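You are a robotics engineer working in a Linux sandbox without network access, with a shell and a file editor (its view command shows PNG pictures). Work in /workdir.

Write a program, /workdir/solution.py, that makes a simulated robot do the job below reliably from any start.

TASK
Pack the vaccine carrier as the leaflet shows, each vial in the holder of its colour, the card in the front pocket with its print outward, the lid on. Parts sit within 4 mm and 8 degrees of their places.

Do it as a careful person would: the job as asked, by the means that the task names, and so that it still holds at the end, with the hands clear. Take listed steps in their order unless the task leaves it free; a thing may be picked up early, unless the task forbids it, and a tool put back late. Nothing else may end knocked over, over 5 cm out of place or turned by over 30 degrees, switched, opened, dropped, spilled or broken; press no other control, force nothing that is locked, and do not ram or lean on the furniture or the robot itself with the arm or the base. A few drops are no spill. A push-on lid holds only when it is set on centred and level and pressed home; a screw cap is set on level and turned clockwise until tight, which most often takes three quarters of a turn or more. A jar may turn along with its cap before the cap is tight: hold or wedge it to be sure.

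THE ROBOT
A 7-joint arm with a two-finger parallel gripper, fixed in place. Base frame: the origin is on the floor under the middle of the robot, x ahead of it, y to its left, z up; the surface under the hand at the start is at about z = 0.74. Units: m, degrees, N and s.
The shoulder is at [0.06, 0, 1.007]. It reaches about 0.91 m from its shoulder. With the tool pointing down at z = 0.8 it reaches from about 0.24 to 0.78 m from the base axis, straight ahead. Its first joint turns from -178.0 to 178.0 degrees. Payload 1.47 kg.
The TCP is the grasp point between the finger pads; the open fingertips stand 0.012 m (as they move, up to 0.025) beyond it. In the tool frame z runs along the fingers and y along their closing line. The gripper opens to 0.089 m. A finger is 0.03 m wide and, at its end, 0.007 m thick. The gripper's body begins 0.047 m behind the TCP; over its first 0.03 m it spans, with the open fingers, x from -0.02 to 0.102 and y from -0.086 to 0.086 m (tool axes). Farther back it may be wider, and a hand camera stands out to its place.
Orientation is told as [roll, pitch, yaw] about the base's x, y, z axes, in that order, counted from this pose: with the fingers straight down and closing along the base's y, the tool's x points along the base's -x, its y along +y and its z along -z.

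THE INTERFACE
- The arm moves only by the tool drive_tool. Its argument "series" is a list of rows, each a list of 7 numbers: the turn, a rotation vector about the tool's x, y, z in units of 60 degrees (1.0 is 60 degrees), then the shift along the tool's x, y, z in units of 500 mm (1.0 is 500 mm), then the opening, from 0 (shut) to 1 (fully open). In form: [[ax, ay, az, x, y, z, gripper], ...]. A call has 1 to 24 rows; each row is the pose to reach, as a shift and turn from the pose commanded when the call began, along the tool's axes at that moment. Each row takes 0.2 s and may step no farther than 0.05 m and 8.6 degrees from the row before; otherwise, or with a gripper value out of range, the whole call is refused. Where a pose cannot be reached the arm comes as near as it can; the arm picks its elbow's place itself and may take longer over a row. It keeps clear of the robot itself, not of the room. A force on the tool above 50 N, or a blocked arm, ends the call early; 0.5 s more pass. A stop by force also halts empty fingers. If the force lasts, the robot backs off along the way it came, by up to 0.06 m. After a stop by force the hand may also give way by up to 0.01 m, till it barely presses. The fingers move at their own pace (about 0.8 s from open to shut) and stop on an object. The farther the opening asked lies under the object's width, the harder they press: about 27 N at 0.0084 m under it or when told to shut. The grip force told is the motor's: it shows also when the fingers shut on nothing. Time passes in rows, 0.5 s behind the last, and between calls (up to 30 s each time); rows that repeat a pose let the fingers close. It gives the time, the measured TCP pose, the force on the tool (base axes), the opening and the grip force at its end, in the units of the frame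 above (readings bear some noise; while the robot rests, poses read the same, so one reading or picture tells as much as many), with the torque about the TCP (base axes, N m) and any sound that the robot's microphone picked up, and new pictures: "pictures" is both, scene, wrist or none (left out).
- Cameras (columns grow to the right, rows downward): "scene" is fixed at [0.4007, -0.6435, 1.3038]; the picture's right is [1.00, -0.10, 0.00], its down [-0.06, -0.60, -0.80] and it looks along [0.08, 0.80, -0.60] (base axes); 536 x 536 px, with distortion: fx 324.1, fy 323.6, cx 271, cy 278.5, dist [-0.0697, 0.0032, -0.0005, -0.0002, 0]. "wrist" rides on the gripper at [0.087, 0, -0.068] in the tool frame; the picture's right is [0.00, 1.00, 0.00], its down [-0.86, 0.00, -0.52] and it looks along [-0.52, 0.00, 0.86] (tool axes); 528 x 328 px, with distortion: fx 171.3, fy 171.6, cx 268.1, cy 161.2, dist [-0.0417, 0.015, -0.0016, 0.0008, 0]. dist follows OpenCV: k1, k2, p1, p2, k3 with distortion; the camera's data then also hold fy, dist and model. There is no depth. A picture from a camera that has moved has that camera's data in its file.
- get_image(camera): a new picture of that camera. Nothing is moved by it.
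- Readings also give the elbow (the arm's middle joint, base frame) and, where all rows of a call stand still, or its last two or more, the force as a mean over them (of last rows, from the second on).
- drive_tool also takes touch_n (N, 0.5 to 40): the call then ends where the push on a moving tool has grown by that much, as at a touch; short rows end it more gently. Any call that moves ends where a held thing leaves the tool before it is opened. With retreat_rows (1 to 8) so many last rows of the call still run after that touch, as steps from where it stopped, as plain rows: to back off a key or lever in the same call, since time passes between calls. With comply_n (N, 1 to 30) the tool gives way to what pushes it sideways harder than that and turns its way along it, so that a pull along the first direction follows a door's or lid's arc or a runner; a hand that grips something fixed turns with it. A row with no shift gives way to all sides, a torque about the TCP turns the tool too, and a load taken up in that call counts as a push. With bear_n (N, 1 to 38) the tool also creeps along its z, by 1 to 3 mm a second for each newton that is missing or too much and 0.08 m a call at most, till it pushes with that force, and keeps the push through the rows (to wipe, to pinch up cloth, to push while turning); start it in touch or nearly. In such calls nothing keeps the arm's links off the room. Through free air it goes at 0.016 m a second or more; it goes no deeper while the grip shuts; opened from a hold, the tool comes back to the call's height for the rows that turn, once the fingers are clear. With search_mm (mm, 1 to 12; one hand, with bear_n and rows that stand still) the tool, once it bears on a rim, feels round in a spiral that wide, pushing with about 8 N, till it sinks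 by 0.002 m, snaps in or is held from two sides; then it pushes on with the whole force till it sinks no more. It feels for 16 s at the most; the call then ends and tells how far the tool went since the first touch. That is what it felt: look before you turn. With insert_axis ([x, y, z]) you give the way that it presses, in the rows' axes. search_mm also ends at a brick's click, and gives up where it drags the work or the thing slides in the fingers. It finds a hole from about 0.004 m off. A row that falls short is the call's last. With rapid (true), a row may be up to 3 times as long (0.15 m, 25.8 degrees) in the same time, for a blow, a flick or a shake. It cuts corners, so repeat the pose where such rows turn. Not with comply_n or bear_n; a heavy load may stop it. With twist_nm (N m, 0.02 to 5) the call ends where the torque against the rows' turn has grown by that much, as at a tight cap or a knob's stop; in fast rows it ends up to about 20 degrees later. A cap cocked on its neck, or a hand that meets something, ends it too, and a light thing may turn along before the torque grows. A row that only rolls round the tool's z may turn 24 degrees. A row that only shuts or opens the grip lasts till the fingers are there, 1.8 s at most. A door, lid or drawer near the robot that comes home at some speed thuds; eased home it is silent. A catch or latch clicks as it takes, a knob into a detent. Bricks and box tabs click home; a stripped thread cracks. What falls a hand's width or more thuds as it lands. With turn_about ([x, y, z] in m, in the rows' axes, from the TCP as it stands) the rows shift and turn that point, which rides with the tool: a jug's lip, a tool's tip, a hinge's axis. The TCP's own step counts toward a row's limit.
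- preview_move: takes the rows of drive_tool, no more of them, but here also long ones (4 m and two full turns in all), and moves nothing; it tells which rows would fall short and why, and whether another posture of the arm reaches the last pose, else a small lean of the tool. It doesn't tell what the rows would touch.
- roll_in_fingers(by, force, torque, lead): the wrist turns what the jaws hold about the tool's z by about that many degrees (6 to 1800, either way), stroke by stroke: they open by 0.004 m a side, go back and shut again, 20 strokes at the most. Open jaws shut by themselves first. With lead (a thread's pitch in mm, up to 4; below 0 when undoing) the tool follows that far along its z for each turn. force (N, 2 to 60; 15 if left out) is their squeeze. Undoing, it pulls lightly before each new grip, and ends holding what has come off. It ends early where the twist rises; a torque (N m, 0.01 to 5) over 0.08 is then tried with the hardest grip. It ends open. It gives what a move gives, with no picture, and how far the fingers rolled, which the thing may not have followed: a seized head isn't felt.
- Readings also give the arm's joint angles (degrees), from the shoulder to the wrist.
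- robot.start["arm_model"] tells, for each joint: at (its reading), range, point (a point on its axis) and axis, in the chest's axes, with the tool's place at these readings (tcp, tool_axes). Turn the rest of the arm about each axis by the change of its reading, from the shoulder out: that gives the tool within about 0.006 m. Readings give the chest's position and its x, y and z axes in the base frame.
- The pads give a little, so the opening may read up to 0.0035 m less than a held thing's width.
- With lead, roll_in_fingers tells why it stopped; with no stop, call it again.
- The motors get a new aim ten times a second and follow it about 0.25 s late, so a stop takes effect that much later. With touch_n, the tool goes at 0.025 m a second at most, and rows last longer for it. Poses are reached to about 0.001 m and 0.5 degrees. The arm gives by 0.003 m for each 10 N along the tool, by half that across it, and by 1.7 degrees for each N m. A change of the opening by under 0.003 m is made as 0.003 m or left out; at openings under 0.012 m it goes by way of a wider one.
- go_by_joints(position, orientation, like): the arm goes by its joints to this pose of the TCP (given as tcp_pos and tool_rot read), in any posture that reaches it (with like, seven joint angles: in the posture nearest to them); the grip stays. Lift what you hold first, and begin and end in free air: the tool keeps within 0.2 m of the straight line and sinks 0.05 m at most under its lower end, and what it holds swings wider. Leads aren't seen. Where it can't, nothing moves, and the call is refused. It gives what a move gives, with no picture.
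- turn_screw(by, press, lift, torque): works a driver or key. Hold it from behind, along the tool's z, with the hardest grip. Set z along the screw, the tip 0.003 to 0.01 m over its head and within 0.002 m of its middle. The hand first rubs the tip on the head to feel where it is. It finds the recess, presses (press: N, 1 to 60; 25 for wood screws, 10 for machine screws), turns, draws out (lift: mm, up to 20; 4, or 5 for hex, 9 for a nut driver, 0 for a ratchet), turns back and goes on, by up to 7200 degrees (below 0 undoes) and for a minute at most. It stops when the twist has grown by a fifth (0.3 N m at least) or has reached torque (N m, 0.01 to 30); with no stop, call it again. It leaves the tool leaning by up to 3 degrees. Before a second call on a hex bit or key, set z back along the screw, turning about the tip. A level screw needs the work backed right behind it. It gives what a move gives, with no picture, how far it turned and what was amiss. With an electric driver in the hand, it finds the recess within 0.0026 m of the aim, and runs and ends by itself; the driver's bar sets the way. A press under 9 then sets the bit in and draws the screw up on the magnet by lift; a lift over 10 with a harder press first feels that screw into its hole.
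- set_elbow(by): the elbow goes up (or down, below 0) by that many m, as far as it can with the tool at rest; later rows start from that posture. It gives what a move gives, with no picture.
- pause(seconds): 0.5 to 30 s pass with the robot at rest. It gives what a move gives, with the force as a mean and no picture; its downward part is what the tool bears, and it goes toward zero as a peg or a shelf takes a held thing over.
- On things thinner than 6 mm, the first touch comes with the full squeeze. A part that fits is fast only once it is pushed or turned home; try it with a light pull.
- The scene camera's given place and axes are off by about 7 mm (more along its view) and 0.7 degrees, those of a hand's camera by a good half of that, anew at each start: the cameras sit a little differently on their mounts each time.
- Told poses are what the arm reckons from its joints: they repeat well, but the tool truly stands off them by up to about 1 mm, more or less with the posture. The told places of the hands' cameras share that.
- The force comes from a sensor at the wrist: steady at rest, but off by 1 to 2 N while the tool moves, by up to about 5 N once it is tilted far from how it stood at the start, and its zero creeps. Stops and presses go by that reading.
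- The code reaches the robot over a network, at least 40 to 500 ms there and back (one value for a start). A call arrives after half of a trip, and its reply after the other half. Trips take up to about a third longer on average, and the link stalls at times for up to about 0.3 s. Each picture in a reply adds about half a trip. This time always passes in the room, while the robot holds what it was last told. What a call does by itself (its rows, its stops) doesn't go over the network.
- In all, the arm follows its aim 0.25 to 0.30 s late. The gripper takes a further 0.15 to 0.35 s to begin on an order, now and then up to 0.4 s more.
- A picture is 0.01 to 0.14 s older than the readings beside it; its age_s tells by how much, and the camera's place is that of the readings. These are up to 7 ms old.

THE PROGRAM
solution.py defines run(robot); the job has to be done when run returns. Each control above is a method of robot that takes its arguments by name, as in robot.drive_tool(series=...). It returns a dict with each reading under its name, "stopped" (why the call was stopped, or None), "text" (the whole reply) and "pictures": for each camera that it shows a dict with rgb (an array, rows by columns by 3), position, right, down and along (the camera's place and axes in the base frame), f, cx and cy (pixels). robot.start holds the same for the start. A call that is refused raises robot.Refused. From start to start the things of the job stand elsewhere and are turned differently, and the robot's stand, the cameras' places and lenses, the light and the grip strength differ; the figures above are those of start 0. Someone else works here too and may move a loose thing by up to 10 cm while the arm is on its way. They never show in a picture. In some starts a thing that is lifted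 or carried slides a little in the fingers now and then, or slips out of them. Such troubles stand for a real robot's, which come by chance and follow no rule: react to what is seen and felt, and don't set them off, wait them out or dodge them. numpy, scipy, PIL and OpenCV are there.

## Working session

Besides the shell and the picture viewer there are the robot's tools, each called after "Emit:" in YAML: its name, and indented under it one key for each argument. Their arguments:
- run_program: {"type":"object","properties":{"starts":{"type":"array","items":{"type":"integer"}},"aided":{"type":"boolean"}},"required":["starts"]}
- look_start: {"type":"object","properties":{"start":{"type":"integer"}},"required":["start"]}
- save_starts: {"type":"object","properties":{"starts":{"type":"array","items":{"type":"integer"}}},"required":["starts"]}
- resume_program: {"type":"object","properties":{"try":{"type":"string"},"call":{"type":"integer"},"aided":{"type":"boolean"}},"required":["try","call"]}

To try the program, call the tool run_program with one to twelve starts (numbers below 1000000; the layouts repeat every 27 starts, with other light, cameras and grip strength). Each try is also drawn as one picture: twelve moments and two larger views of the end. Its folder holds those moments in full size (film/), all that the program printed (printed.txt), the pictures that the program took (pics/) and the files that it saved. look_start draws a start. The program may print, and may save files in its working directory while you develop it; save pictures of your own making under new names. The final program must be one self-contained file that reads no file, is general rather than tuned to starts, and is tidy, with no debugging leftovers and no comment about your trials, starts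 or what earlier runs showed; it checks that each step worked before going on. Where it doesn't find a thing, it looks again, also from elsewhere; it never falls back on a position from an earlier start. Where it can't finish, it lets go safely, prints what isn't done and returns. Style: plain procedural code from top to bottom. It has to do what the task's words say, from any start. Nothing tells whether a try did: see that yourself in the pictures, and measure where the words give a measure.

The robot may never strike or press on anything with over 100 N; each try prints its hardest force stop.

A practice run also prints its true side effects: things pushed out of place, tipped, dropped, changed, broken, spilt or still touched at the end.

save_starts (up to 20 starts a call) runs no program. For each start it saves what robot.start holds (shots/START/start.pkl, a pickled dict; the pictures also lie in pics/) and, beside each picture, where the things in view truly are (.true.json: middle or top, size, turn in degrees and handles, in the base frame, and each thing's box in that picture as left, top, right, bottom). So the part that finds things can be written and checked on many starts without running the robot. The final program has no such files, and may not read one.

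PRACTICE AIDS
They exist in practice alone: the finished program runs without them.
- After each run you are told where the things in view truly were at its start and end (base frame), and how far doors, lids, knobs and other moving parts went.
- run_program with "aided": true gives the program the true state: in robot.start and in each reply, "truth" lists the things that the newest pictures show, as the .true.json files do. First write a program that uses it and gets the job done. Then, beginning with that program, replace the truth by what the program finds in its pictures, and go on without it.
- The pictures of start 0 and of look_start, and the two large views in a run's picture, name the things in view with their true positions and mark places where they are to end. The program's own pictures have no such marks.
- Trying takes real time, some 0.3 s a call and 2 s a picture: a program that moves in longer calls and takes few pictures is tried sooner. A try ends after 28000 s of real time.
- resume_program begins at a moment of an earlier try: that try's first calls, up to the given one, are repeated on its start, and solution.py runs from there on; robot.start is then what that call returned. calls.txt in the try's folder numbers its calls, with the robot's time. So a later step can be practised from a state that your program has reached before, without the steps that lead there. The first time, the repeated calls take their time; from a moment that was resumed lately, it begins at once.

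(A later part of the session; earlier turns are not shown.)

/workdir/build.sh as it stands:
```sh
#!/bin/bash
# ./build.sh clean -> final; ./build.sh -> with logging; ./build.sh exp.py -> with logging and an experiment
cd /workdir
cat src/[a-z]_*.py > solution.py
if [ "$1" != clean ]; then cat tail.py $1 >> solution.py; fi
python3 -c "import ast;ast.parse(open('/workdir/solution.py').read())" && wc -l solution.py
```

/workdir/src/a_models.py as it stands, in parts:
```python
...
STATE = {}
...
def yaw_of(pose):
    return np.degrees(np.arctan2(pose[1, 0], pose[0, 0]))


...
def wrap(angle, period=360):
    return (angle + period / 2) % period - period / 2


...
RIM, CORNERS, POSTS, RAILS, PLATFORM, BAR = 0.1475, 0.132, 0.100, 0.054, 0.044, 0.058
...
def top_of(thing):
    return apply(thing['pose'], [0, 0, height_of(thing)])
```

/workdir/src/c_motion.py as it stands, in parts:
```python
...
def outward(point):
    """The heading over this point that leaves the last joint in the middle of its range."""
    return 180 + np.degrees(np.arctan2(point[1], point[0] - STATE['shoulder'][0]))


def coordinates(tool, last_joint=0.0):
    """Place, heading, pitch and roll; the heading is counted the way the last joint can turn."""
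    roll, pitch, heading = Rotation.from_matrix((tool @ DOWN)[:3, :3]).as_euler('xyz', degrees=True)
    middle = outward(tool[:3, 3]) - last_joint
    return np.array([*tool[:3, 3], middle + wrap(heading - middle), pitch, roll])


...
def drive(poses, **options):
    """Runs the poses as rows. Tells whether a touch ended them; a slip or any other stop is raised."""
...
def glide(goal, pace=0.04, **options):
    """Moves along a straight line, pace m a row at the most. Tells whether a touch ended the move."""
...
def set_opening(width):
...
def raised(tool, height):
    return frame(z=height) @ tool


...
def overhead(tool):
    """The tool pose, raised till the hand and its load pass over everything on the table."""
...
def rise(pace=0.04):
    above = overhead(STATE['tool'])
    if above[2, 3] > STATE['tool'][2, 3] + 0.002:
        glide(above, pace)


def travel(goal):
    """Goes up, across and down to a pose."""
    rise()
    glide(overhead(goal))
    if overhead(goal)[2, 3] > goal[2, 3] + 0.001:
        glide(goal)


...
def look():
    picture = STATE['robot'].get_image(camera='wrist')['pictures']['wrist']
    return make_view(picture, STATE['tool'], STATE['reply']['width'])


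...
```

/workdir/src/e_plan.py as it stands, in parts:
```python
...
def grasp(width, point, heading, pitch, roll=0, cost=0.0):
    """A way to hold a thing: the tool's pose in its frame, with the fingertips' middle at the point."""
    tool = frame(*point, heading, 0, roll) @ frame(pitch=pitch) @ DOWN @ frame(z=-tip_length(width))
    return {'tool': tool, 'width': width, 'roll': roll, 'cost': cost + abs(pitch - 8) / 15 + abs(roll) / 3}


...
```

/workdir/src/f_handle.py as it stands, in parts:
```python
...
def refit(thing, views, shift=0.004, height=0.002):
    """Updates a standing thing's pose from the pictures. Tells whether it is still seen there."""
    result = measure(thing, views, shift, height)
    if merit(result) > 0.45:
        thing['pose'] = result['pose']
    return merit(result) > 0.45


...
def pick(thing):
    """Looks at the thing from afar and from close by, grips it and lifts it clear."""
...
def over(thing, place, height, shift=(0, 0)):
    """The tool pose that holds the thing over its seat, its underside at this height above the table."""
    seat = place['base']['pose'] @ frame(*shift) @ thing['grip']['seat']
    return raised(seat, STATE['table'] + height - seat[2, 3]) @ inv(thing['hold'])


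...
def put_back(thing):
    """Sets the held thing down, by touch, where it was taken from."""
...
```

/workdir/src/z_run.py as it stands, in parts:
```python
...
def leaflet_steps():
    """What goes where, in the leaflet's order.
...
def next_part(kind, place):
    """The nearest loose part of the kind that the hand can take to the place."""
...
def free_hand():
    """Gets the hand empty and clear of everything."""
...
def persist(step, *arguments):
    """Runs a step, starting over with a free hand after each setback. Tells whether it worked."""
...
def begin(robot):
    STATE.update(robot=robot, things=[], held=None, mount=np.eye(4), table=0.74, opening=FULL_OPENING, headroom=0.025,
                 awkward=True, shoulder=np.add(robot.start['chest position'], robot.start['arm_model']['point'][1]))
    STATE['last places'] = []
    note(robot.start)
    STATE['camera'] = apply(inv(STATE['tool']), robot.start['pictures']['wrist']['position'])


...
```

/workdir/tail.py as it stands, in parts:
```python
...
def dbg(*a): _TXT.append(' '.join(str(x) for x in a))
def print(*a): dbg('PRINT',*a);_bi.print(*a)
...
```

```bash
cd /workdir; grep -h GRIP runs/018_start*/dbg.txt; grep -h -m3 "left the tool" runs/029_start33/calls.txt | cut -c1-400; head -c 1500 runs/029_start33/calls.txt; echo; for s in 9 14 13; do echo == $s; sed -n '/PLAN cover/,$p' runs/017_start$s/dbg.txt | grep -vE "LOOK|search|fit " | head -14 | cut -c1-170; done
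```

```text
GRIP 0.0570 w 0.0564 gf 2.4 stop False | later w 0.0559 gf 1.4 stop False scale [(0.63, 0.92), (0.64, 0.96)]
GRIP 0.0540 w 0.0541 gf 2.1 stop False | later w 0.0541 gf 2.0 stop False scale [(0.68, 0.86), (0.78, 0.9)]
GRIP 0.0510 w 0.0513 gf 3.6 stop False | later w 0.0513 gf 3.3 stop False scale [(0.71, 0.82), (0.71, 0.84)]
GRIP 0.0540 w 0.0520 gf 21.5 stop False | later w 0.0529 gf 14.2 stop False scale [(0.68, 0.86), (0.69, 0.84)]
GRIP 0.0570 w 0.0568 gf 1.1 stop False | later w 0.0568 gf 1.3 stop False scale [(0.67, 0.96), (0.83, 0.94)]
GRIP 0.0600 w 0.0596 gf 0.2 stop False | later w 0.0600 gf 0.4 stop False scale [(0.64, 1.02), (0.72, 1.0)]
GRIP 0.0740 w 0.0729 gf 0.1 stop False | later w 0.0729 gf 0.1 stop False scale [(0.65, 0.94), (0.78, 1.0)]
GRIP 0.0555 w 0.0552 gf 2.5 stop False | later w 0.0547 gf 2.4 stop False scale [(0.7, 1.0), (0.76, 0.9)]
GRIP 0.0740 w 0.0736 gf 0.1 stop False | later w 0.0736 gf 0.1 stop False scale [(0.61, 0.8), (0.81, 1.0)]
GRIP 0.0170 w 0.0177 gf 2.6 stop False | later w 0.0173 gf 1.0 stop False scale [(0.73, 0.96), (0.81, 0.94)]
GRIP 0.0140 w 0.0152 gf 6.1 stop False | later w 0.0147 gf 3.9 stop False scale [(0.6, 0.98), (0.8, 0.82)]
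GRIP 0.0170 w 0.0177 gf 0.4 stop False | later w 0.0179 gf 0.8 stop False scale [(0.65, 0.98), (0.67, 1.0)]
GRIP 0.0200 w 0.0207 gf 0.0 stop False | later w 0.0207 gf 0.0 stop False scale [(0.58, 1.02), (0.72, 1.0)]
GRIP 0.0320 w 0.0315 gf 0.1 stop False | later w 0.0315 gf 0.2 stop False scale [(0.66, 1.02), (0.72, 1.0)]
GRIP 0.0160 w 0.0173 gf 2.9 stop False | later w 0.0163 gf 1.9 stop False scale [(0.73, 0.94), (0.83, 0.92)]
GRIP 0.0320 w 0.0313 gf 0.1 stop False | later w 0.0313 gf 0.1 stop False scale [(0.66, 1.02), (0.75, 1.0)]
GRIP 0.0570 w 0.0573 gf 1.3 stop False | later w 0.0568 gf 1.0 stop False scale [(0.77, 1.0), (0.8, 0.94)]
GRIP 0.0540 w 0.0545 gf 2.0 stop False | later w 0.0545 gf 2.3 stop False scale [(0.74, 0.96), (0.85, 0.9)]
GRIP 0.0510 w 0.0520 gf 3.6 stop False | later w 0.0520 gf 3.2 stop False scale [(0.79, 1.02), (0.86, 0.86)]
GRIP 0.0540 w 0.0536 gf 9.8 stop False | later w 0.0568 gf 7.6 stop True scale [(0.81, 0.96), (0.82, 1.02)]
GRIP 0.0570 w 0.0573 gf 3.3 stop False | later w 0.0665 gf 0.1 stop True scale [(0.78, 0.96), (0.81, 1.02)]
GRIP 0.0600 w 0.0600 gf 0.1 stop False | later w 0.0600 gf 0.0 stop False scale [(0.77, 0.96), (0.77, 0.98)]
GRIP 0.0740 w 0.0731 gf 0.0 stop False | later w 0.0731 gf 0.2 stop False scale [(0.79, 0.98), (0.85, 1.0)]
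GRIP 0.0555 w 0.0559 gf 1.8 stop False | later w 0.0557 gf 1.2 stop False scale [(0.84, 1.02), (0.85, 0.98)]
GRIP 0.0740 w 0.0736 gf 0.0 stop False | later w 0.0736 gf 0.1 stop False scale [(0.78, 0.98), (0.81, 1.0)]
GRIP 0.0170 w 0.0177 gf 2.2 stop False | later w 0.0173 gf 1.4 stop False scale [(0.81, 0.96), (0.85, 0.94)]
GRIP 0.0140 w 0.0161 gf 4.4 stop False | later w 0.0156 gf 3.2 stop False scale [(0.8, 0.86), (0.82, 0.84)]
GRIP 0.0170 w 0.0152 gf 3.4 stop False | later w 0.0152 gf 3.3 stop False scale [(0.69, 1.0), (0.78, 0.84)]
GRIP 0.0200 w 0.0200 gf 0.0 stop False | later w 0.0200 gf 0.1 stop False scale [(0.76, 1.0), (0.88, 0.98)]
GRIP 0.0320 w 0.0320 gf 0.1 stop False | later w 0.0320 gf 0.0 stop False scale [(0.69, 0.96), (0.88, 0.98)]
GRIP 0.0160 w 0.0173 gf 2.1 stop False | later w 0.0248 gf 0.1 stop False scale [(0.71, 0.92), (0.83, 0.9)]
GRIP 0.0320 w 0.0313 gf 0.0 stop False | later w 0.0313 gf 0.0 stop False scale [(0.7, 1.0), (0.86, 0.98)]
1 1.4 s drive_tool
2 5.4 s go_by_joints
3 7.8 s drive_tool
4 8.0 s get_image
5 13.7 s drive_tool
6 13.8 s get_image
7 17.5 s drive_tool
8 17.6 s get_image
9 22.4 s drive_tool
10 22.5 s get_image
11 26.5 s drive_tool
12 26.6 s get_image
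13 30.4 s drive_tool
14 30.5 s get_image
15 36.1 s drive_tool
16 39.6 s drive_tool
17 39.7 s get_image
18 43.6 s drive_tool
19 43.7 s get_image
20 48.7 s drive_tool
21 48.8 s get_image
22 51.6 s drive_tool
23 51.7 s get_image
24 62.4 s drive_tool
25 63.7 s drive_tool
26 63.8 s get_image
27 65.8 s drive_tool
28 67.1 s drive_tool
29 69.1 s drive_tool
30 71.4 s drive_tool
31 71.5 s get_image
32 72.9 s drive_tool
33 75.8 s drive_tool
34 78.4 s drive_tool
35 80.5 s drive_tool
36 82.0 s drive_tool
37 84.1 s drive_tool
38 85.2 s pause
39 87.4 s drive_tool
40 89.9 s drive_tool
41 90.0 s get_image
42 94.2 s drive_tool
43 94.3 s get_image
44 99.8 s drive_tool
45 101.1 s drive_tool
46 101.2 s get_image
47 105.0 s drive_tool
48 106.2 s drive_tool
49 106.4 s get_image
50 108.4 s drive_tool
51 109.7 s drive_tool
52 111.7 s drive_tool
53 114.0 s drive_tool
54 114.1 s get_image
55 115.5 s drive_tool
56 118.2 s drive_tool
57 120.7 s drive_tool
58 122.7 s drive_tool
59 123.8 s pause
60 125.9 s drive_tool
61 128.3 s drive_tool
62 128.5 s get_image
63 132.6 s drive_tool
64 132.7 s get_image
65 138.3 s drive_tool
66 139.6 s drive_tool
67 139.7 s get_image
68 143.4 s drive_tool
69 144.8 s drive_tool
70 144.9 s get_image
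71 146.9 s drive_tool
72 148.2 s drive_tool
73
== 9
PLAN cover effort 0.5 [0.713, -0.345, 0.784, 179.992, 15.0, 0.0] [0.676, 0.048, 0.88, 182.72, 15.0, 0.0]
  drive 399 {'touch_n': 4} t 769.6 stop  err 0.0005 [0.7145, -0.3451, 0.7847] F [1.6, 1.3, -0.6] w 0.0728 
  drive 400 {} t 772.0 stop stopped in row 3: the held thing left the tool; the commande err 0.0006 [0.7141, -0.3451, 0.7852] F [1.8, 1.5, -0.7] w 0.0648 
PRINT Setback: the cover is not between the fingers as it should be.
PLAN cover effort 0.5 [0.714, -0.345, 0.783, 179.656, 15.0, 0.0] [0.676, 0.048, 0.88, 182.72, 15.0, 0.0]
  drive 419 {'touch_n': 4} t 807.2 stop  err 0.0007 [0.7149, -0.3449, 0.7846] F [1.5, 1.5, -0.7] w 0.0736 
PRINT Setback: the cover is not between the fingers as it should be.
PLAN cover effort 0.5 [0.715, -0.345, 0.783, 179.717, 15.0, 0.0] [0.676, 0.048, 0.88, 182.72, 15.0, 0.0]
  drive 439 {'touch_n': 4} t 844.4 stop  err 0.0009 [0.7154, -0.3456, 0.7846] F [1.6, 1.6, -1.0] w 0.0732 
  drive 440 {} t 846.8 stop stopped in row 3: the held thing left the tool; the commande err 0.0004 [0.7153, -0.3457, 0.7842] F [1.6, 1.3, -0.9] w 0.058 
PRINT Setback: the cover slipped out of the fingers.
PRINT Setback: no cover is to be seen.
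  drive 478 {} t 937.6 stop  err 0.0030 [0.6023, -0.3009, 0.9835] F [2.7, 1.6, -1.4] w 0.0552 [-34.4, 8.9, 5.4, 118.5, -2.5, 17.7, 2.1]
PRINT Setback: no cover is to be seen.
== 14
PLAN cover effort 0.2 [0.616, -0.296, 0.782, 179.757, 10.0, 0.0] [0.606, 0.101, 0.88, 179.819, 10.0, 0.0]
  drive 407 {'touch_n': 4} t 785.2 stop  err 0.0012 [0.6169, -0.2957, 0.785] F [-0.2, 0.3, 0.0] w 0.0733 
PRINT Setback: the cover is not between the fingers as it should be.
PLAN cover effort 0.2 [0.616, -0.296, 0.783, 179.609, 10.0, 0.0] [0.606, 0.101, 0.88, 179.819, 10.0, 0.0]
  drive 427 {'touch_n': 4} t 822.6 stop  err 0.0008 [0.6167, -0.2958, 0.7845] F [-0.5, 0.3, 0.0] w 0.0736 
PRINT Setback: the cover is not between the fingers as it should be.
PLAN cover effort 0.2 [0.617, -0.296, 0.783, 179.652, 10.0, 0.0] [0.606, 0.101, 0.88, 179.819, 10.0, 0.0]
  drive 447 {'touch_n': 4} t 860.6 stop  err 0.0002 [0.6168, -0.2954, 0.7841] F [-0.6, 0.2, 0.2] w 0.0733 
  drive 448 {} t 863.3 stop stopped in row 3: the held thing left the tool; the commande err 0.0004 [0.6164, -0.2953, 0.7842] F [-0.8, 0.4, -0.1] w 0.0653 
PRINT Setback: the cover is not between the fingers as it should be.
PLAN cover effort 0.2 [0.617, -0.295, 0.784, 179.767, 10.0, 0.0] [0.606, 0.101, 0.88, 179.819, 10.0, 0.0]
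  drive 467 {'touch_n': 4} t 899.1 stop  err 0.0010 [0.6171, -0.2954, 0.7852] F [-0.9, 0.1, -0.2] w 0.0736 
PRINT Setback: the cover is not between the fingers as it should be.
PLAN cover effort 0.2 [0.617, -0.295, 0.783, 179.795, 10.0, 0.0] [0.606, 0.101, 0.88, 179.819, 10.0, 0.0]
== 13
PLAN cover effort 0.2 [0.614, -0.294, 0.782, 180.031, 10.0, 0.0] [0.602, 0.094, 0.879, 181.9, 10.0, 0.0]
  drive 423 {'touch_n': 4} t 949.0 stop  err 0.0006 [0.6151, -0.2942, 0.7826] F [0.6, -0.1, -0.4] w 0.0732 
PRINT Setback: the cover is not between the fingers as it should be.
PLAN cover effort 0.2 [0.615, -0.294, 0.782, 179.971, 10.0, 0.0] [0.602, 0.094, 0.879, 181.9, 10.0, 0.0]
  drive 443 {'touch_n': 4} t 992.8 stop  err 0.0007 [0.615, -0.2942, 0.7822] F [1.0, -0.2, -0.1] w 0.0732 
PRINT Setback: the cover is not between the fingers as it should be.
PLAN cover effort 0.2 [0.615, -0.294, 0.782, 179.953, 10.0, 0.0] [0.602, 0.094, 0.879, 181.9, 10.0, 0.0]
  drive 463 {'touch_n': 4} t 1036.5 stop  err 0.0004 [0.6152, -0.2937, 0.7822] F [1.1, 0.1, -0.4] w 0.0732 
  drive 464 {} t 1039.2 stop stopped in row 3: the held thing left the tool; the commande err 0.0002 [0.615, -0.2937, 0.7822] F [1.1, 0.1, 0.2] w 0.0571 
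PRINT Setback: the cover slipped out of the fingers.
PLAN cover NONE
PRINT Setback: there is no room to grip the cover.
PLAN cover NONE
PRINT Setback: there is no room to grip the cover.
```

```bash
cd /workdir; cat > exp8.py <<'EOF'


def experiment(robot):
    global FOAM_SQUEEZE
    begin(robot);persist(find_carrier);persist(survey)
    kind,place=leaflet_steps()[-3];pl=dict(place,base=STATE['carrier'])
    told=[]
    class R:
        def __getattr__(s,n): return getattr(robot,n)
        def drive_tool(s,**k):
            r=robot.drive_tool(**k)
            if r['stopped'] and 'left' in r['stopped']:
                dbg('LEFT',r['width'],r['gripper_force'],r['tcp_pos'][2])
                if not told: told.append(1);dbg('TEXT',r['text'])
            return r
    STATE['robot']=R()
    for k in range(20):
        w,FOAM_SQUEEZE=((.018,.85),(.018,.7),(.018,0),(.06,.935),(.06,.4))[k%5]
        try:
            free_hand();dbg('TRY',w,FOAM_SQUEEZE);t=next_part(kind,pl)
            h=180 if abs(wrap(yaw_of(t['pose'])))<90 else 0
            t['grip']=dict(grasp(w,(0,0,.0187),h+(90 if w<.03 else 0),10 if w>.03 else 5),seat=t['grip']['seat'])
            if w<.03 and abs(coordinates(t['pose']@t['grip']['tool'])[3]-outward(top_of(t)))>110: t['grip']=dict(grasp(w,(0,0,.0187),h-90,5),seat=t['grip']['seat'])
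            pick(t)
            travel(over(t,pl,RIM+.014));dbg('OVER',STATE['reply']['width'],STATE['reply']['gripper_force']);look();travel(overhead(t['origin']@inv(t['hold'])));dbg('BACK');put_back(t)
        except RuntimeError as e: print('failed',w,FOAM_SQUEEZE,e)
EOF
./build.sh exp8.py
```

```text
1325 solution.py
```

Emit:
run_program:
  starts: [134,33]
  aided: true

```text
start 134: the program ran to its end; ended at 517 s after 231 calls; force stops 0; side effects: foam cover is still touched; picture: runs/030_start134/film.png
truly, at the start (base frame, m): vaccine carrier middle [0.721, 0.1, 0.814], turned -90.0 degrees; coolant pack middle [0.572, -0.135, 0.799], turned -90.0 degrees; coolant pack middle [0.634, -0.135, 0.799], turned -90.0 degrees; coolant pack middle [0.696, -0.135, 0.799], turned -90.0 degrees; coolant pack middle [0.758, -0.135, 0.799], turned -90.0 degrees; green vial holder middle [0.589, 0.523, 0.758], turned -94.0 degrees; green-capped vial middle [0.538, 0.578, 0.767], turned -124.0 degrees; green-capped vial middle [0.531, 0.467, 0.767], turned -99.0 degrees; green-capped vial middle [0.528, 0.431, 0.767], turned -74.0 degrees; green-capped vial middle [0.523, 0.357, 0.767], turned -49.0 degrees; orange vial holder middle [0.579, 0.367, 0.758], turned -94.0 degrees; orange-capped vial middle [0.535, 0.541, 0.767], turned -124.0 degrees; orange-capped vial middle [0.533, 0.504, 0.767], turned -99.0 degrees; orange-capped vial middle [0.526, 0.394, 0.767], turned -74.0 degrees; orange-capped vial middle [0.521, 0.32, 0.767], turned -49.0 degrees; carrier thermometer middle [0.5, -0.266, 0.765], turned -41.0 degrees
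truly, at the end (base frame, m): vaccine carrier middle [0.721, 0.1, 0.814], turned -90.0 degrees; coolant pack middle [0.572, -0.135, 0.799], turned -90.0 degrees; coolant pack middle [0.634, -0.135, 0.799], turned -90.0 degrees; coolant pack middle [0.696, -0.135, 0.799], turned -90.0 degrees; coolant pack middle [0.758, -0.135, 0.799], turned -90.0 degrees; green vial holder middle [0.589, 0.523, 0.758], turned -94.0 degrees; green-capped vial middle [0.538, 0.578, 0.767], turned -124.0 degrees; green-capped vial middle [0.531, 0.467, 0.767], turned -99.0 degrees; green-capped vial middle [0.528, 0.431, 0.767], turned -74.0 degrees; green-capped vial middle [0.523, 0.357, 0.767], turned -49.0 degrees; orange vial holder middle [0.579, 0.367, 0.758], turned -94.0 degrees; orange-capped vial middle [0.535, 0.541, 0.767], turned -124.0 degrees; orange-capped vial middle [0.533, 0.504, 0.767], turned -99.0 degrees; orange-capped vial middle [0.526, 0.394, 0.767], turned -74.0 degrees; orange-capped vial middle [0.521, 0.32, 0.767], turned -49.0 degrees; carrier thermometer middle [0.5, -0.266, 0.765], turned -41.0 degrees
failed 0.018 0.7 the cover slipped out of the fingers
failed 0.06 0.935 the cover slipped out of the fingers
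failed 0.06 0.4 no cover is to be seen
failed 0.018 0.85 no cover is to be seen
failed 0.018 0.7 no cover is to be seen
failed 0.018 0 no cover is to be seen
failed 0.06 0.935 no single grasp takes the cover from where it stood to its place
failed 0.06 0.4 no single grasp takes the cover from where it stood to its place
failed 0.018 0.85 no single grasp takes the cover from where it stood to its place
failed 0.018 0.7 no single grasp takes the cover from where it stood to its place
failed 0.018 0 no single grasp takes the cover from where it stood to its place
failed 0.06 0.935 no single grasp takes the cover from where it stood to its place
failed 0.06 0.4 no single grasp takes the cover from where it stood to its place
failed 0.018 0.85 no single grasp takes the cover from where it stood to its place
failed 0.018 0.7 no single grasp takes the cover from where it stood to its place
failed 0.018 0 no single grasp takes the cover from where it stood to its place
failed 0.06 0.935 no single grasp takes the cover from where it stood to its place
failed 0.06 0.4 no single grasp takes the cover from where it stood to its place
END cpu 28 time 516.6 calls 226 pics 68

start 33: the program ran to its end; ended at 861 s after 382 calls; force stops 0; side effects: foam cover is still touched; picture: runs/030_start33/film.png
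truly, at the start (base frame, m): vaccine carrier middle [0.607, 0.241, 0.814], turned -91.0 degrees; coolant pack middle [0.472, 0.015, 0.799], turned -90.0 degrees; coolant pack middle [0.534, 0.015, 0.799], turned -90.0 degrees; coolant pack middle [0.596, 0.015, 0.799], turned -90.0 degrees; coolant pack middle [0.658, 0.015, 0.799], turned -90.0 degrees; green vial holder middle [0.482, 0.638, 0.758], turned -90.0 degrees; green-capped vial middle [0.427, 0.69, 0.767], turned -120.0 degrees; green-capped vial middle [0.427, 0.579, 0.767], turned -95.0 degrees; green-capped vial middle [0.427, 0.542, 0.767], turned -70.0 degrees; green-capped vial middle [0.427, 0.468, 0.767], turned -45.0 degrees; orange vial holder middle [0.482, 0.482, 0.758], turned -90.0 degrees; orange-capped vial middle [0.427, 0.653, 0.767], turned -120.0 degrees; orange-capped vial middle [0.427, 0.616, 0.767], turned -95.0 degrees; orange-capped vial middle [0.427, 0.505, 0.767], turned -70.0 degrees; orange-capped vial middle [0.427, 0.431, 0.767], turned -45.0 degrees; carrier thermometer middle [0.524, -0.107, 0.769], turned 77.0 degrees
truly, at the end (base frame, m): vaccine carrier middle [0.607, 0.241, 0.814], turned -91.0 degrees; coolant pack middle [0.472, 0.015, 0.799], turned -90.0 degrees; coolant pack middle [0.534, 0.015, 0.799], turned -90.0 degrees; coolant pack middle [0.596, 0.015, 0.799], turned -90.0 degrees; coolant pack middle [0.658, 0.015, 0.799], turned -90.0 degrees; green-capped vial middle [0.427, 0.468, 0.767], turned -45.0 degrees; orange-capped vial middle [0.427, 0.431, 0.767], turned -45.0 degrees; carrier thermometer middle [0.524, -0.107, 0.769], turned 77.0 degrees; foam cover middle [0.462, 0.678, 0.974], turned -31.0 degrees; record card middle [0.465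, -0.165, 0.799], turned -90.0 degrees; carrier lid middle [0.662, 0.53, 0.773], turned -92.0 degrees; vial tray middle [0.455, 0.56, 0.746], turned -90.0 degrees
failed 0.018 0.85 the cover slipped out of the fingers
failed 0.06 0.935 the cover slipped out of the fingers
failed 0.06 0.4 no cover is to be seen
failed 0.018 0.85 no cover is to be seen
failed 0.018 0.7 the cover is no longer where it was
failed 0.018 0 no cover is to be seen
failed 0.06 0.935 no cover is to be seen
failed 0.06 0.4 no cover is to be seen
failed 0.018 0.85 no single grasp takes the cover from where it stood to its place
failed 0.018 0.7 no single grasp takes the cover from where it stood to its place
failed 0.018 0 no single grasp takes the cover from where it stood to its place
failed 0.06 0.935 no single grasp takes the cover from where it stood to its place
failed 0.06 0.4 no single grasp takes the cover from where it stood to its place
END cpu 40 time 860.6 calls 375 pics 103
```

```bash
cd /workdir; for s in 134 33; do echo == $s; grep -E "TRY|PRINT|LEFT|PICKED|BACK|OVER" runs/030_start$s/dbg.txt | sed 's/PRINT failed.*the cover//; s/PICKED cover/PICKED/; s/\[.*\]//' | tr '\n' '|' | sed 's/TRY/\nTRY/g' | head -11 | cut -c1-250; echo; done; grep -A14 -m1 TEXT runs/030_start33/dbg.txt | cut -c1-500; grep -B12 -A3 -m1 "failed 0.06 0.935" runs/030_start33/dbg.txt | cut -c1-200
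```

```text
== 134

TRY 0.018 0.85|PICKED 0.0153 2.2 |OVER 0.0153 2.4|BACK|
TRY 0.018 0.7|PICKED 0.0136 4.0 |OVER 0.0136 4.4|BACK| slipped out of the fingers|
TRY 0.018 0|PICKED 0.0104 28.0 |OVER 0.0104 27.8|BACK|
TRY 0.06 0.935|PICKED 0.0547 1.0 |OVER 0.0547 1.0|BACK| slipped out of the fingers|
TRY 0.06 0.4|LEFT 0.0552 1.4 0.9566|PRINT failed 0.06 0.4 no cover is to be seen|
TRY 0.018 0.85|PRINT failed 0.018 0.85 no cover is to be seen|
TRY 0.018 0.7|PRINT failed 0.018 0.7 no cover is to be seen|
TRY 0.018 0|PRINT failed 0.018 0 no cover is to be seen|
TRY 0.06 0.935| from where it stood to its place|
TRY 0.06 0.4| from where it stood to its place|

== 33

TRY 0.018 0.85|PICKED 0.0151 2.3 |OVER 0.0151 2.5|BACK|
TRY 0.018 0.7|PICKED 0.0137 4.4 |OVER 0.0137 4.5|BACK|
TRY 0.018 0|PICKED 0.0103 28.2 |OVER 0.0103 27.9|BACK|
TRY 0.06 0.935|LEFT 0.0653 1.1 0.7826|PICKED 0.0548 0.9 |OVER 0.0548 1.0|BACK|LEFT 0.0559 4.2 0.782|
TRY 0.06 0.4|PICKED 0.0343 27.6 |OVER 0.0343 27.7|BACK|
TRY 0.018 0.85|LEFT 0.0187 2.0 0.8527| slipped out of the fingers|
TRY 0.018 0.7|PICKED 0.0137 5.1 |OVER 0.0137 5.6|BACK|
TRY 0.018 0|PICKED 0.0103 28.4 |OVER 0.0103 28.0|BACK|
TRY 0.06 0.935|LEFT 0.0655 0.1 0.784| slipped out of the fingers|
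TRY 0.06 0.4|PRINT failed 0.06 0.4 no cover is to be seen|

TEXT time_s: 233.9
tcp_pos: [0.6175, -0.1442, 0.7826]
tool_rot: [-0.2, 10.0, 179.3]
contact_force: [0.0, -0.1, 0.2]
mean force: [-0.1, 0.08, 0.55]
ft_torque: [0.02, 0.0, 0.0]
width: 0.0653
gripper_force: 1.1
joint angles: [-16.1, 29.3, 1.1, 113.1, 4.5, 28.0, -18.2]
elbow: [0.242, -0.0511, 1.237]
joints allow a turn about the tool's z of: [230.0, -200.0]
chest position: [-0.0002, 0.0001, 1.0069]
chest axes: [[1.0, 0.0, 0.0], [0.0, 1.0, 0.0], [0.0, 0.0, 1.0]]
stopped in row 3: the held thing left the tool; the commanded pose is now the measured one
  drive 105 {} t 233.9 stop stopped in row 3: the held thing left the tool; the commande err 0.0005 [0.6175, -0.1442, 0.7826] F [0.0, -0.1, 0.2] w 0.0653 
  drive 209 {'touch_n': 3} t 464.7 stop stopped in row 14: the force on the tool changed by as much  err 0.0080 [0.6216, -0.1491, 0.7876] F [0.1, -0.3, 0.5] w 0.0103 
  foam w 0.0103 gf 27.7
TRY 0.06 0.935
PLAN cover effort 0.2 [0.618, -0.146, 0.784, 179.406, 10.0, 0.0] [0.607, 0.241, 0.879, 178.549, 10.0, 0.0]
LOOK 36 experiment/pick/watch call 215 [0.568, -0.145, 0.913, 179.5, 10.1, 0.0] q [-23, 8, 7, 119, 3, 43, -18]
  fit refit cover [36] (0.6218 -0.1467 0.7428 y-0.5 t0.0) e0.95 c1.00 n80 d [-0.0, -0.3, -1.6] [0.0, 0.0, 0.1]
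LOOK 37 experiment/pick call 220 [0.618, -0.147, 0.817, 179.5, 10.1, 0.0] q [-21, 25, 6, 113, 0, 32, -16]
  fit pick cover [37] (0.6221 -0.1467 0.7445 y-0.2 t0.0) e0.79 c1.00 n70 d [0.3, -0.0, 1.7] [0.0, 0.0, 0.3]
  fit refit cover [36, 37] (0.6219 -0.1469 0.7441 y-0.3 t0.0) e0.85 c1.00 n150 d [0.1, -0.2, 1.3] [0.0, 0.0, 0.2]
  drive 222 {'touch_n': 4} t 488.2 stop  err 0.0010 [0.6187, -0.147, 0.7841] F [0.0, -0.2, 0.0] w 0.0736 
LEFT 0.0655 0.1 0.784
  drive 223 {} t 490.4 stop stopped in row 3: the held thing left the tool; the commande err 0.0002 [0.6185, -0.147, 0.784] F [0.0, -0.2, 0.2] w 0.0655 
PRINT failed 0.06 0.935 the cover slipped out of the fingers
TRY 0.06 0.4
LOOK 38 next_part/survey/views_from/watch call 227 [0.544, -0.127, 0.946, 165.5, 20.0, -0.1] q [-20, -5, 5, 133, 1, 32, -1]
LOOK 39 next_part/survey/views_from/watch call 229 [0.5, -0.096, 0.958, 91.4, 10.1, 0.2] q [-22, -4, 14, 124, -10, 59, 86]
```

View /workdir/runs/030_start33/film.png

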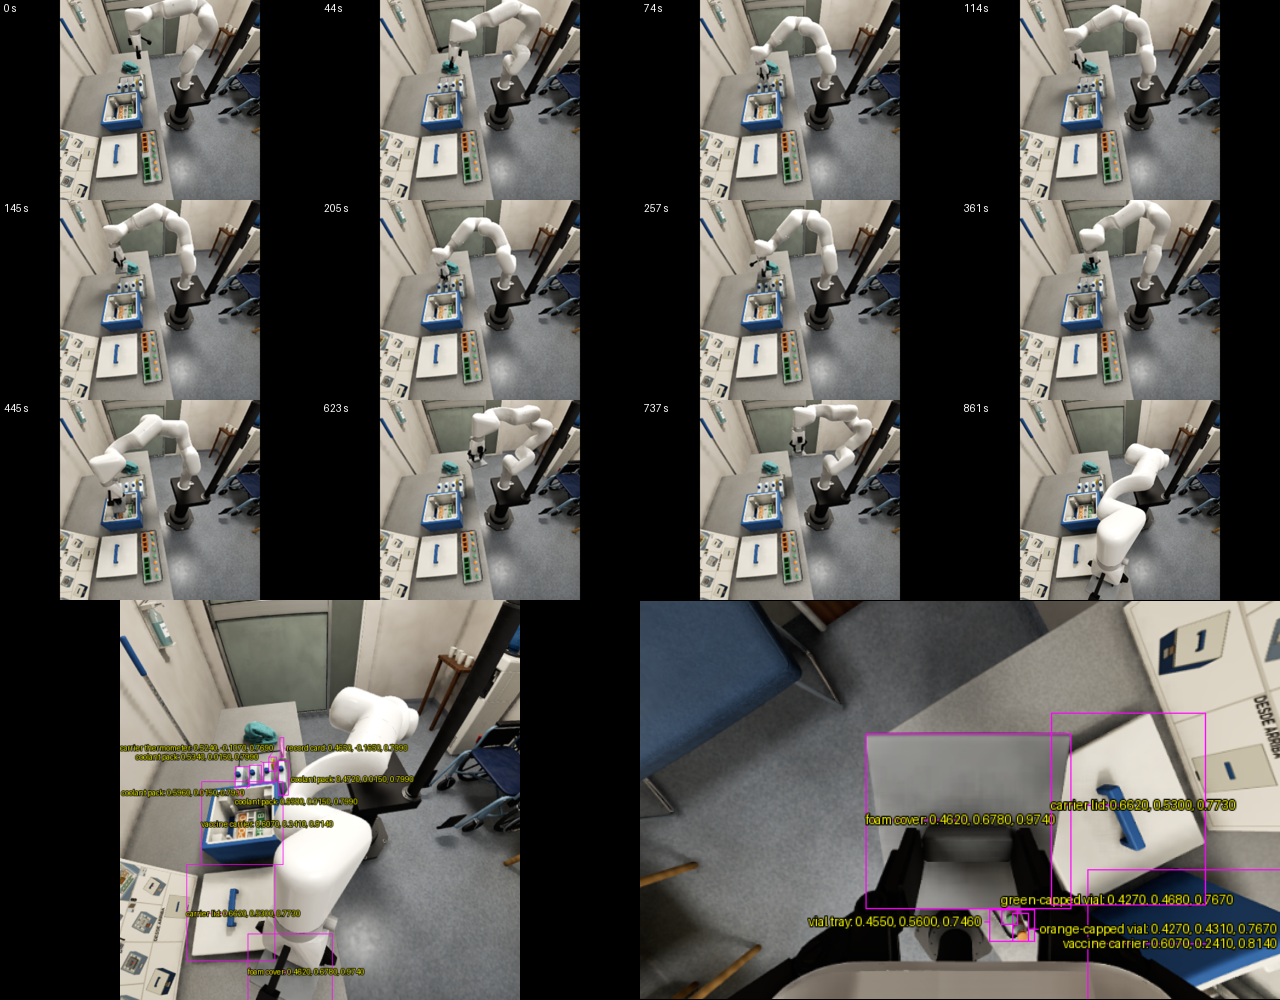

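```bash
cd /workdir; cat > exp8.py <<'EOF'


def experiment(robot):
    begin(robot);persist(find_carrier);persist(survey)
    kind,place=leaflet_steps()[-3];pl=dict(place,base=STATE['carrier'])
    t=next_part(kind,pl);out=[]
    def step(tag,poses):
        drive(poses);r=STATE['reply'];out.append('%s%s %.1f/%.1f'%(tag,'!' if r['stopped'] else '',r['width']*1000,r['gripper_force']));return bool(r['stopped'])
    for k in range(16):
        w,f=((.06,.87),(.018,.85))[k%2]
        try:
            free_hand();out.clear()
            h=180 if abs(wrap(yaw_of(t['pose'])))<90 else 0
            g=grasp(w,(0,0,.0187),h+(90 if w<.03 else 0),10 if w>.03 else 5)
            if w<.03 and abs(coordinates(t['pose']@g['tool'])[3]-outward(top_of(t)))>110: g=grasp(w,(0,0,.0187),h-90,5)
            set_opening(w+.014);travel(raised(t['pose']@g['tool'],.035));v=look()
            if not refit(t,[v],.008): dbg('LOST');break
            t['pose'][2,3]=STATE['table']+.004
            tool=t['pose']@g['tool'];glide(tool,.004)
            STATE['opening']=w*f
            step('c',[tool]*3)
            for tag,z in ('r',0),('t',.003):
                calm=0
                for i in range(10):
                    calm=0 if step(tag,[raised(tool,z)]*8) else calm+1
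                    if calm==2: break
            step('L',[raised(tool,.003+.004*i) for i in range(1,4)]+[raised(tool,.015)]*10)
            step('M',[raised(tool,.015+z) for z in (.005,.015,.025,.03,.03,.025,.015,.005,0,0,0)])
            step('D',[raised(tool,z) for z in (.01,.005,.002,.001,.001)])
            dbg('RES',w,' '.join(out))
            set_opening(w+.014);rise()
        except RuntimeError as e: print('failed',w,f,e)
EOF
./build.sh exp8.py
```

```text
1331 solution.py
```

Emit:
run_program:
  starts: [134,33]
  aided: true

```text
start 134: the program ran to its end; ended at 627 s after 288 calls; force stops 0; side effects: none; picture: runs/031_start134/film.png
truly, at the start (base frame, m): vaccine carrier middle [0.721, 0.1, 0.814], turned -90.0 degrees; coolant pack middle [0.572, -0.135, 0.799], turned -90.0 degrees; coolant pack middle [0.634, -0.135, 0.799], turned -90.0 degrees; coolant pack middle [0.696, -0.135, 0.799], turned -90.0 degrees; coolant pack middle [0.758, -0.135, 0.799], turned -90.0 degrees; green vial holder middle [0.589, 0.523, 0.758], turned -94.0 degrees; green-capped vial middle [0.538, 0.578, 0.767], turned -124.0 degrees; green-capped vial middle [0.531, 0.467, 0.767], turned -99.0 degrees; green-capped vial middle [0.528, 0.431, 0.767], turned -74.0 degrees; green-capped vial middle [0.523, 0.357, 0.767], turned -49.0 degrees; orange vial holder middle [0.579, 0.367, 0.758], turned -94.0 degrees; orange-capped vial middle [0.535, 0.541, 0.767], turned -124.0 degrees; orange-capped vial middle [0.533, 0.504, 0.767], turned -99.0 degrees; orange-capped vial middle [0.526, 0.394, 0.767], turned -74.0 degrees; orange-capped vial middle [0.521, 0.32, 0.767], turned -49.0 degrees; carrier thermometer middle [0.5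, -0.266, 0.765], turned -41.0 degrees
truly, at the end (base frame, m): vaccine carrier middle [0.721, 0.1, 0.814], turned -90.0 degrees; coolant pack middle [0.572, -0.135, 0.799], turned -90.0 degrees; coolant pack middle [0.634, -0.135, 0.799], turned -90.0 degrees; coolant pack middle [0.696, -0.135, 0.799], turned -90.0 degrees; coolant pack middle [0.758, -0.135, 0.799], turned -90.0 degrees; green vial holder middle [0.589, 0.523, 0.758], turned -94.0 degrees; green-capped vial middle [0.538, 0.578, 0.767], turned -124.0 degrees; green-capped vial middle [0.531, 0.467, 0.767], turned -99.0 degrees; green-capped vial middle [0.528, 0.431, 0.767], turned -74.0 degrees; green-capped vial middle [0.523, 0.357, 0.767], turned -49.0 degrees; orange vial holder middle [0.579, 0.367, 0.758], turned -94.0 degrees; orange-capped vial middle [0.535, 0.541, 0.767], turned -124.0 degrees; orange-capped vial middle [0.533, 0.504, 0.767], turned -99.0 degrees; orange-capped vial middle [0.526, 0.394, 0.767], turned -74.0 degrees; orange-capped vial middle [0.521, 0.32, 0.767], turned -49.0 degrees; carrier thermometer middle [0.5, -0.266, 0.765], turned -41.0 degrees
END cpu 9 time 626.6 calls 288 pics 26

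start 33: the program ran to its end; ended at 669 s after 298 calls; force stops 0; side effects: none; picture: runs/031_start33/film.png
truly, at the start (base frame, m): vaccine carrier middle [0.607, 0.241, 0.814], turned -91.0 degrees; coolant pack middle [0.472, 0.015, 0.799], turned -90.0 degrees; coolant pack middle [0.534, 0.015, 0.799], turned -90.0 degrees; coolant pack middle [0.596, 0.015, 0.799], turned -90.0 degrees; coolant pack middle [0.658, 0.015, 0.799], turned -90.0 degrees; green vial holder middle [0.482, 0.638, 0.758], turned -90.0 degrees; green-capped vial middle [0.427, 0.69, 0.767], turned -120.0 degrees; green-capped vial middle [0.427, 0.579, 0.767], turned -95.0 degrees; green-capped vial middle [0.427, 0.542, 0.767], turned -70.0 degrees; green-capped vial middle [0.427, 0.468, 0.767], turned -45.0 degrees; orange vial holder middle [0.482, 0.482, 0.758], turned -90.0 degrees; orange-capped vial middle [0.427, 0.653, 0.767], turned -120.0 degrees; orange-capped vial middle [0.427, 0.616, 0.767], turned -95.0 degrees; orange-capped vial middle [0.427, 0.505, 0.767], turned -70.0 degrees; orange-capped vial middle [0.427, 0.431, 0.767], turned -45.0 degrees; carrier thermometer middle [0.524, -0.107, 0.769], turned 77.0 degrees
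truly, at the end (base frame, m): vaccine carrier middle [0.607, 0.241, 0.814], turned -91.0 degrees; coolant pack middle [0.472, 0.015, 0.799], turned -90.0 degrees; coolant pack middle [0.534, 0.015, 0.799], turned -90.0 degrees; coolant pack middle [0.596, 0.015, 0.799], turned -90.0 degrees; coolant pack middle [0.658, 0.015, 0.799], turned -90.0 degrees; green vial holder middle [0.482, 0.638, 0.758], turned -90.0 degrees; green-capped vial middle [0.427, 0.69, 0.767], turned -120.0 degrees; green-capped vial middle [0.427, 0.579, 0.767], turned -95.0 degrees; green-capped vial middle [0.427, 0.542, 0.767], turned -70.0 degrees; green-capped vial middle [0.427, 0.468, 0.767], turned -45.0 degrees; orange vial holder middle [0.482, 0.482, 0.758], turned -90.0 degrees; orange-capped vial middle [0.427, 0.653, 0.767], turned -120.0 degrees; orange-capped vial middle [0.427, 0.616, 0.767], turned -95.0 degrees; orange-capped vial middle [0.427, 0.505, 0.767], turned -70.0 degrees; orange-capped vial middle [0.427, 0.431, 0.767], turned -45.0 degrees; carrier thermometer middle [0.524, -0.107, 0.769], turned 77.0 degrees
END cpu 9 time 668.9 calls 298 pics 26
```

```bash
cd /workdir; for s in 134 33; do echo == $s; grep -E "RES|LOST|PRINT" runs/031_start$s/dbg.txt; done
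```

```text
== 134
RES 0.06 c 54.7/8.2 r! 57.5/9.7 r! 54.5/6.9 r! 58.4/12.0 r 51.9/2.1 r 51.9/2.8 t 51.7/1.5 t 51.7/2.1 L 51.7/2.0 M 51.7/1.5 D 51.7/1.8
RES 0.018 c 16.0/4.2 r 15.3/2.3 r 15.3/2.3 t 15.3/1.8 t 15.3/2.3 L 15.3/2.3 M 15.3/2.0 D 15.3/2.0
RES 0.06 c 54.5/8.7 r 53.6/4.9 r 51.9/1.7 t 51.9/1.8 t 51.9/1.9 L 51.9/1.4 M 51.9/2.3 D 51.9/1.9
RES 0.018 c 16.4/4.9 r 15.5/2.1 r 15.3/2.1 t 15.3/2.2 t 15.3/1.9 L 15.3/2.3 M 15.3/1.9 D 15.3/2.1
RES 0.06 c 54.7/8.4 r 51.9/2.4 r 51.9/2.9 t 51.7/2.3 t 51.7/1.5 L 51.7/2.2 M 51.7/1.7 D 51.7/1.6
RES 0.018 c 16.8/6.0 r 15.5/2.5 r 15.5/1.9 t 15.5/1.4 t 15.5/2.0 L 15.5/2.0 M 15.5/1.5 D 15.5/1.9
RES 0.06 c 52.4/3.8 r 52.4/3.5 r 51.9/2.9 t 51.7/1.7 t 51.7/1.4 L 51.7/2.4 M 51.7/1.5 D 51.7/1.7
RES 0.018 c 16.8/8.3 r! 24.4/1.4 r 17.2/3.5 r! 15.3/0.0 r 15.5/1.9 r 15.5/1.3 t 15.5/1.9 t 15.5/1.8 L 15.5/1.8 M 15.5/1.8 D 15.5/1.2
RES 0.06 c 49.1/19.4 r! 52.8/5.9 r! 57.5/10.7 r 51.7/1.6 r 51.7/2.2 t 51.7/2.7 t 51.7/1.6 L 51.7/1.9 M 51.7/1.8 D 51.7/1.2
RES 0.018 c 17.2/6.3 r 15.5/3.0 r 15.3/2.1 t 15.3/2.2 t 15.3/2.3 L 15.3/1.3 M 15.3/2.3 D 15.3/1.8
RES 0.06 c 48.4/17.5 r! 53.6/9.2 r! 59.2/1.8 r! 57.5/16.0 r! 56.0/11.4 r 51.7/1.8 r 51.7/2.4 t 51.7/1.6 t 51.7/1.7 L 51.7/2.3 M 51.7/1.7 D 51.7/1.7
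RES 0.018 c 16.4/4.0 r 15.5/2.3 r 15.5/1.3 t 15.5/1.9 t 15.3/2.6 L 15.3/1.7 M 15.3/2.2 D 15.3/1.4
RES 0.06 c 53.2/4.8 r! 55.6/9.9 r! 61.2/1.0 r! 57.3/14.4 r! 54.7/7.9 r 51.7/2.2 r 51.7/2.3 t 51.7/1.8 t 51.7/2.0 L 51.7/2.4 M 51.7/2.3 D 51.7/1.7
RES 0.018 c 16.4/5.1 r 15.3/2.3 r 15.3/2.4 t 15.3/2.1 t 15.3/2.8 L 15.3/2.5 M 15.3/1.8 D 15.3/2.0
RES 0.06 c 54.7/7.7 r 51.7/2.6 r 51.7/2.3 t 51.7/2.0 t 51.7/1.8 L 51.7/2.0 M 51.7/2.0 D 51.7/1.5
RES 0.018 c 16.8/7.6 r! 23.9/0.2 r 17.2/4.8 r 16.0/2.2 t 16.0/1.7 t 16.0/1.6 L 16.0/1.5 M 16.0/1.0 D 16.0/1.3
== 33
RES 0.06 c 50.8/5.2 r! 58.3/10.3 r! 57.1/12.0 r! 52.8/7.0 r! 61.6/0.2 r 52.0/1.7 r 52.0/2.1 t 52.0/1.5 t 52.0/2.0 L 52.0/2.0 M 52.0/1.8 D 52.0/1.9
RES 0.018 c 17.3/7.1 r 15.6/2.0 r 15.1/2.4 t 15.1/2.1 t 15.1/2.0 L 15.1/2.1 M 15.1/2.4 D 15.1/2.2
RES 0.06 c 51.6/2.5 r! 55.9/13.3 r! 60.4/0.9 r 48.4/17.2 r! 55.9/11.7 r! 52.8/7.4 r! 60.4/1.3 r! 58.3/9.9 r! 56.4/11.9 r! 53.2/4.2 r 52.4/1.2 t 52.4/1.5 t 52.4/1.6 L 52.4/1.7 M 52.4/1.7 D 52.4/2.1
RES 0.018 c 16.3/5.0 r 15.1/2.8 r 15.1/2.2 t 15.1/2.0 t 15.1/2.0 L 15.1/2.5 M 15.1/2.4 D 15.1/2.0
RES 0.06 c 54.0/6.9 r! 53.6/6.2 r! 56.4/7.3 r! 58.0/8.6 r! 53.6/9.6 r 52.0/2.7 r 52.0/2.1 t 52.0/2.0 t 52.0/2.1 L 52.0/1.6 M 52.0/1.9 D 52.0/1.8
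RES 0.018 c 16.3/5.2 r 15.1/2.2 r 15.1/2.0 t 15.1/2.1 t 15.1/2.0 L 15.1/2.5 M 15.1/2.0 D 15.1/2.0
RES 0.06 c 54.4/7.7 r! 57.6/9.4 r! 58.0/11.8 r 51.6/1.8 r 52.4/4.6 t 51.6/2.3 t 51.6/2.2 L 51.6/2.2 M 51.6/1.8 D 51.6/2.0
RES 0.018 c 16.8/8.6 r! 24.8/0.2 r 16.1/2.1 r 15.6/1.7 t 15.6/1.3 t 15.6/1.9 L 15.6/2.0 M 15.6/1.9 D 15.6/2.1
RES 0.06 c! 58.3/7.6 r 51.6/2.4 r 51.6/2.4 t 51.6/2.2 t 51.6/2.1 L 51.6/1.9 M 51.6/2.3 D 51.6/1.5
RES 0.018 c 16.8/8.5 r! 19.2/1.4 r! 24.8/0.0 r 16.1/2.0 r 15.6/1.4 t 15.6/1.8 t 15.6/1.6 L 15.6/1.8 M 15.6/1.9 D 15.6/1.4
RES 0.06 c 51.6/2.9 r! 61.6/0.0 r 53.6/6.6 r! 57.1/12.0 r 50.8/2.3 r 50.8/2.0 t 50.8/2.7 t 50.8/2.0 L 50.8/2.0 M 50.8/1.6 D 50.8/1.8
RES 0.018 c 16.8/7.7 r 16.1/1.8 r 15.6/2.0 t 15.6/1.6 t 15.6/1.5 L 15.6/1.5 M 15.6/1.8 D 15.6/2.2
RES 0.06 c 54.4/8.7 r! 61.6/0.1 r! 61.2/0.6 r 49.6/2.5 r 49.6/2.5 t 49.6/3.0 t 49.6/2.5 L 49.6/2.5 M 49.6/2.9 D 51.2/6.6
RES 0.018 c 16.8/6.6 r 15.1/3.1 r 15.1/2.5 t 15.1/2.2 t 15.1/2.0 L 15.1/2.7 M 15.1/1.9 D 15.1/2.6
RES 0.06 c 54.0/7.2 r! 55.9/21.2 r 51.6/2.2 r 51.6/2.4 t 51.6/1.9 t 51.6/1.8 L 51.6/2.3 M 51.6/2.1 D 51.6/2.5
RES 0.018 c 17.3/6.2 r 15.6/2.5 r 15.1/2.6 t 15.1/2.6 t 15.1/2.3 L 15.1/2.5 M 15.1/2.2 D 15.1/2.1
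```

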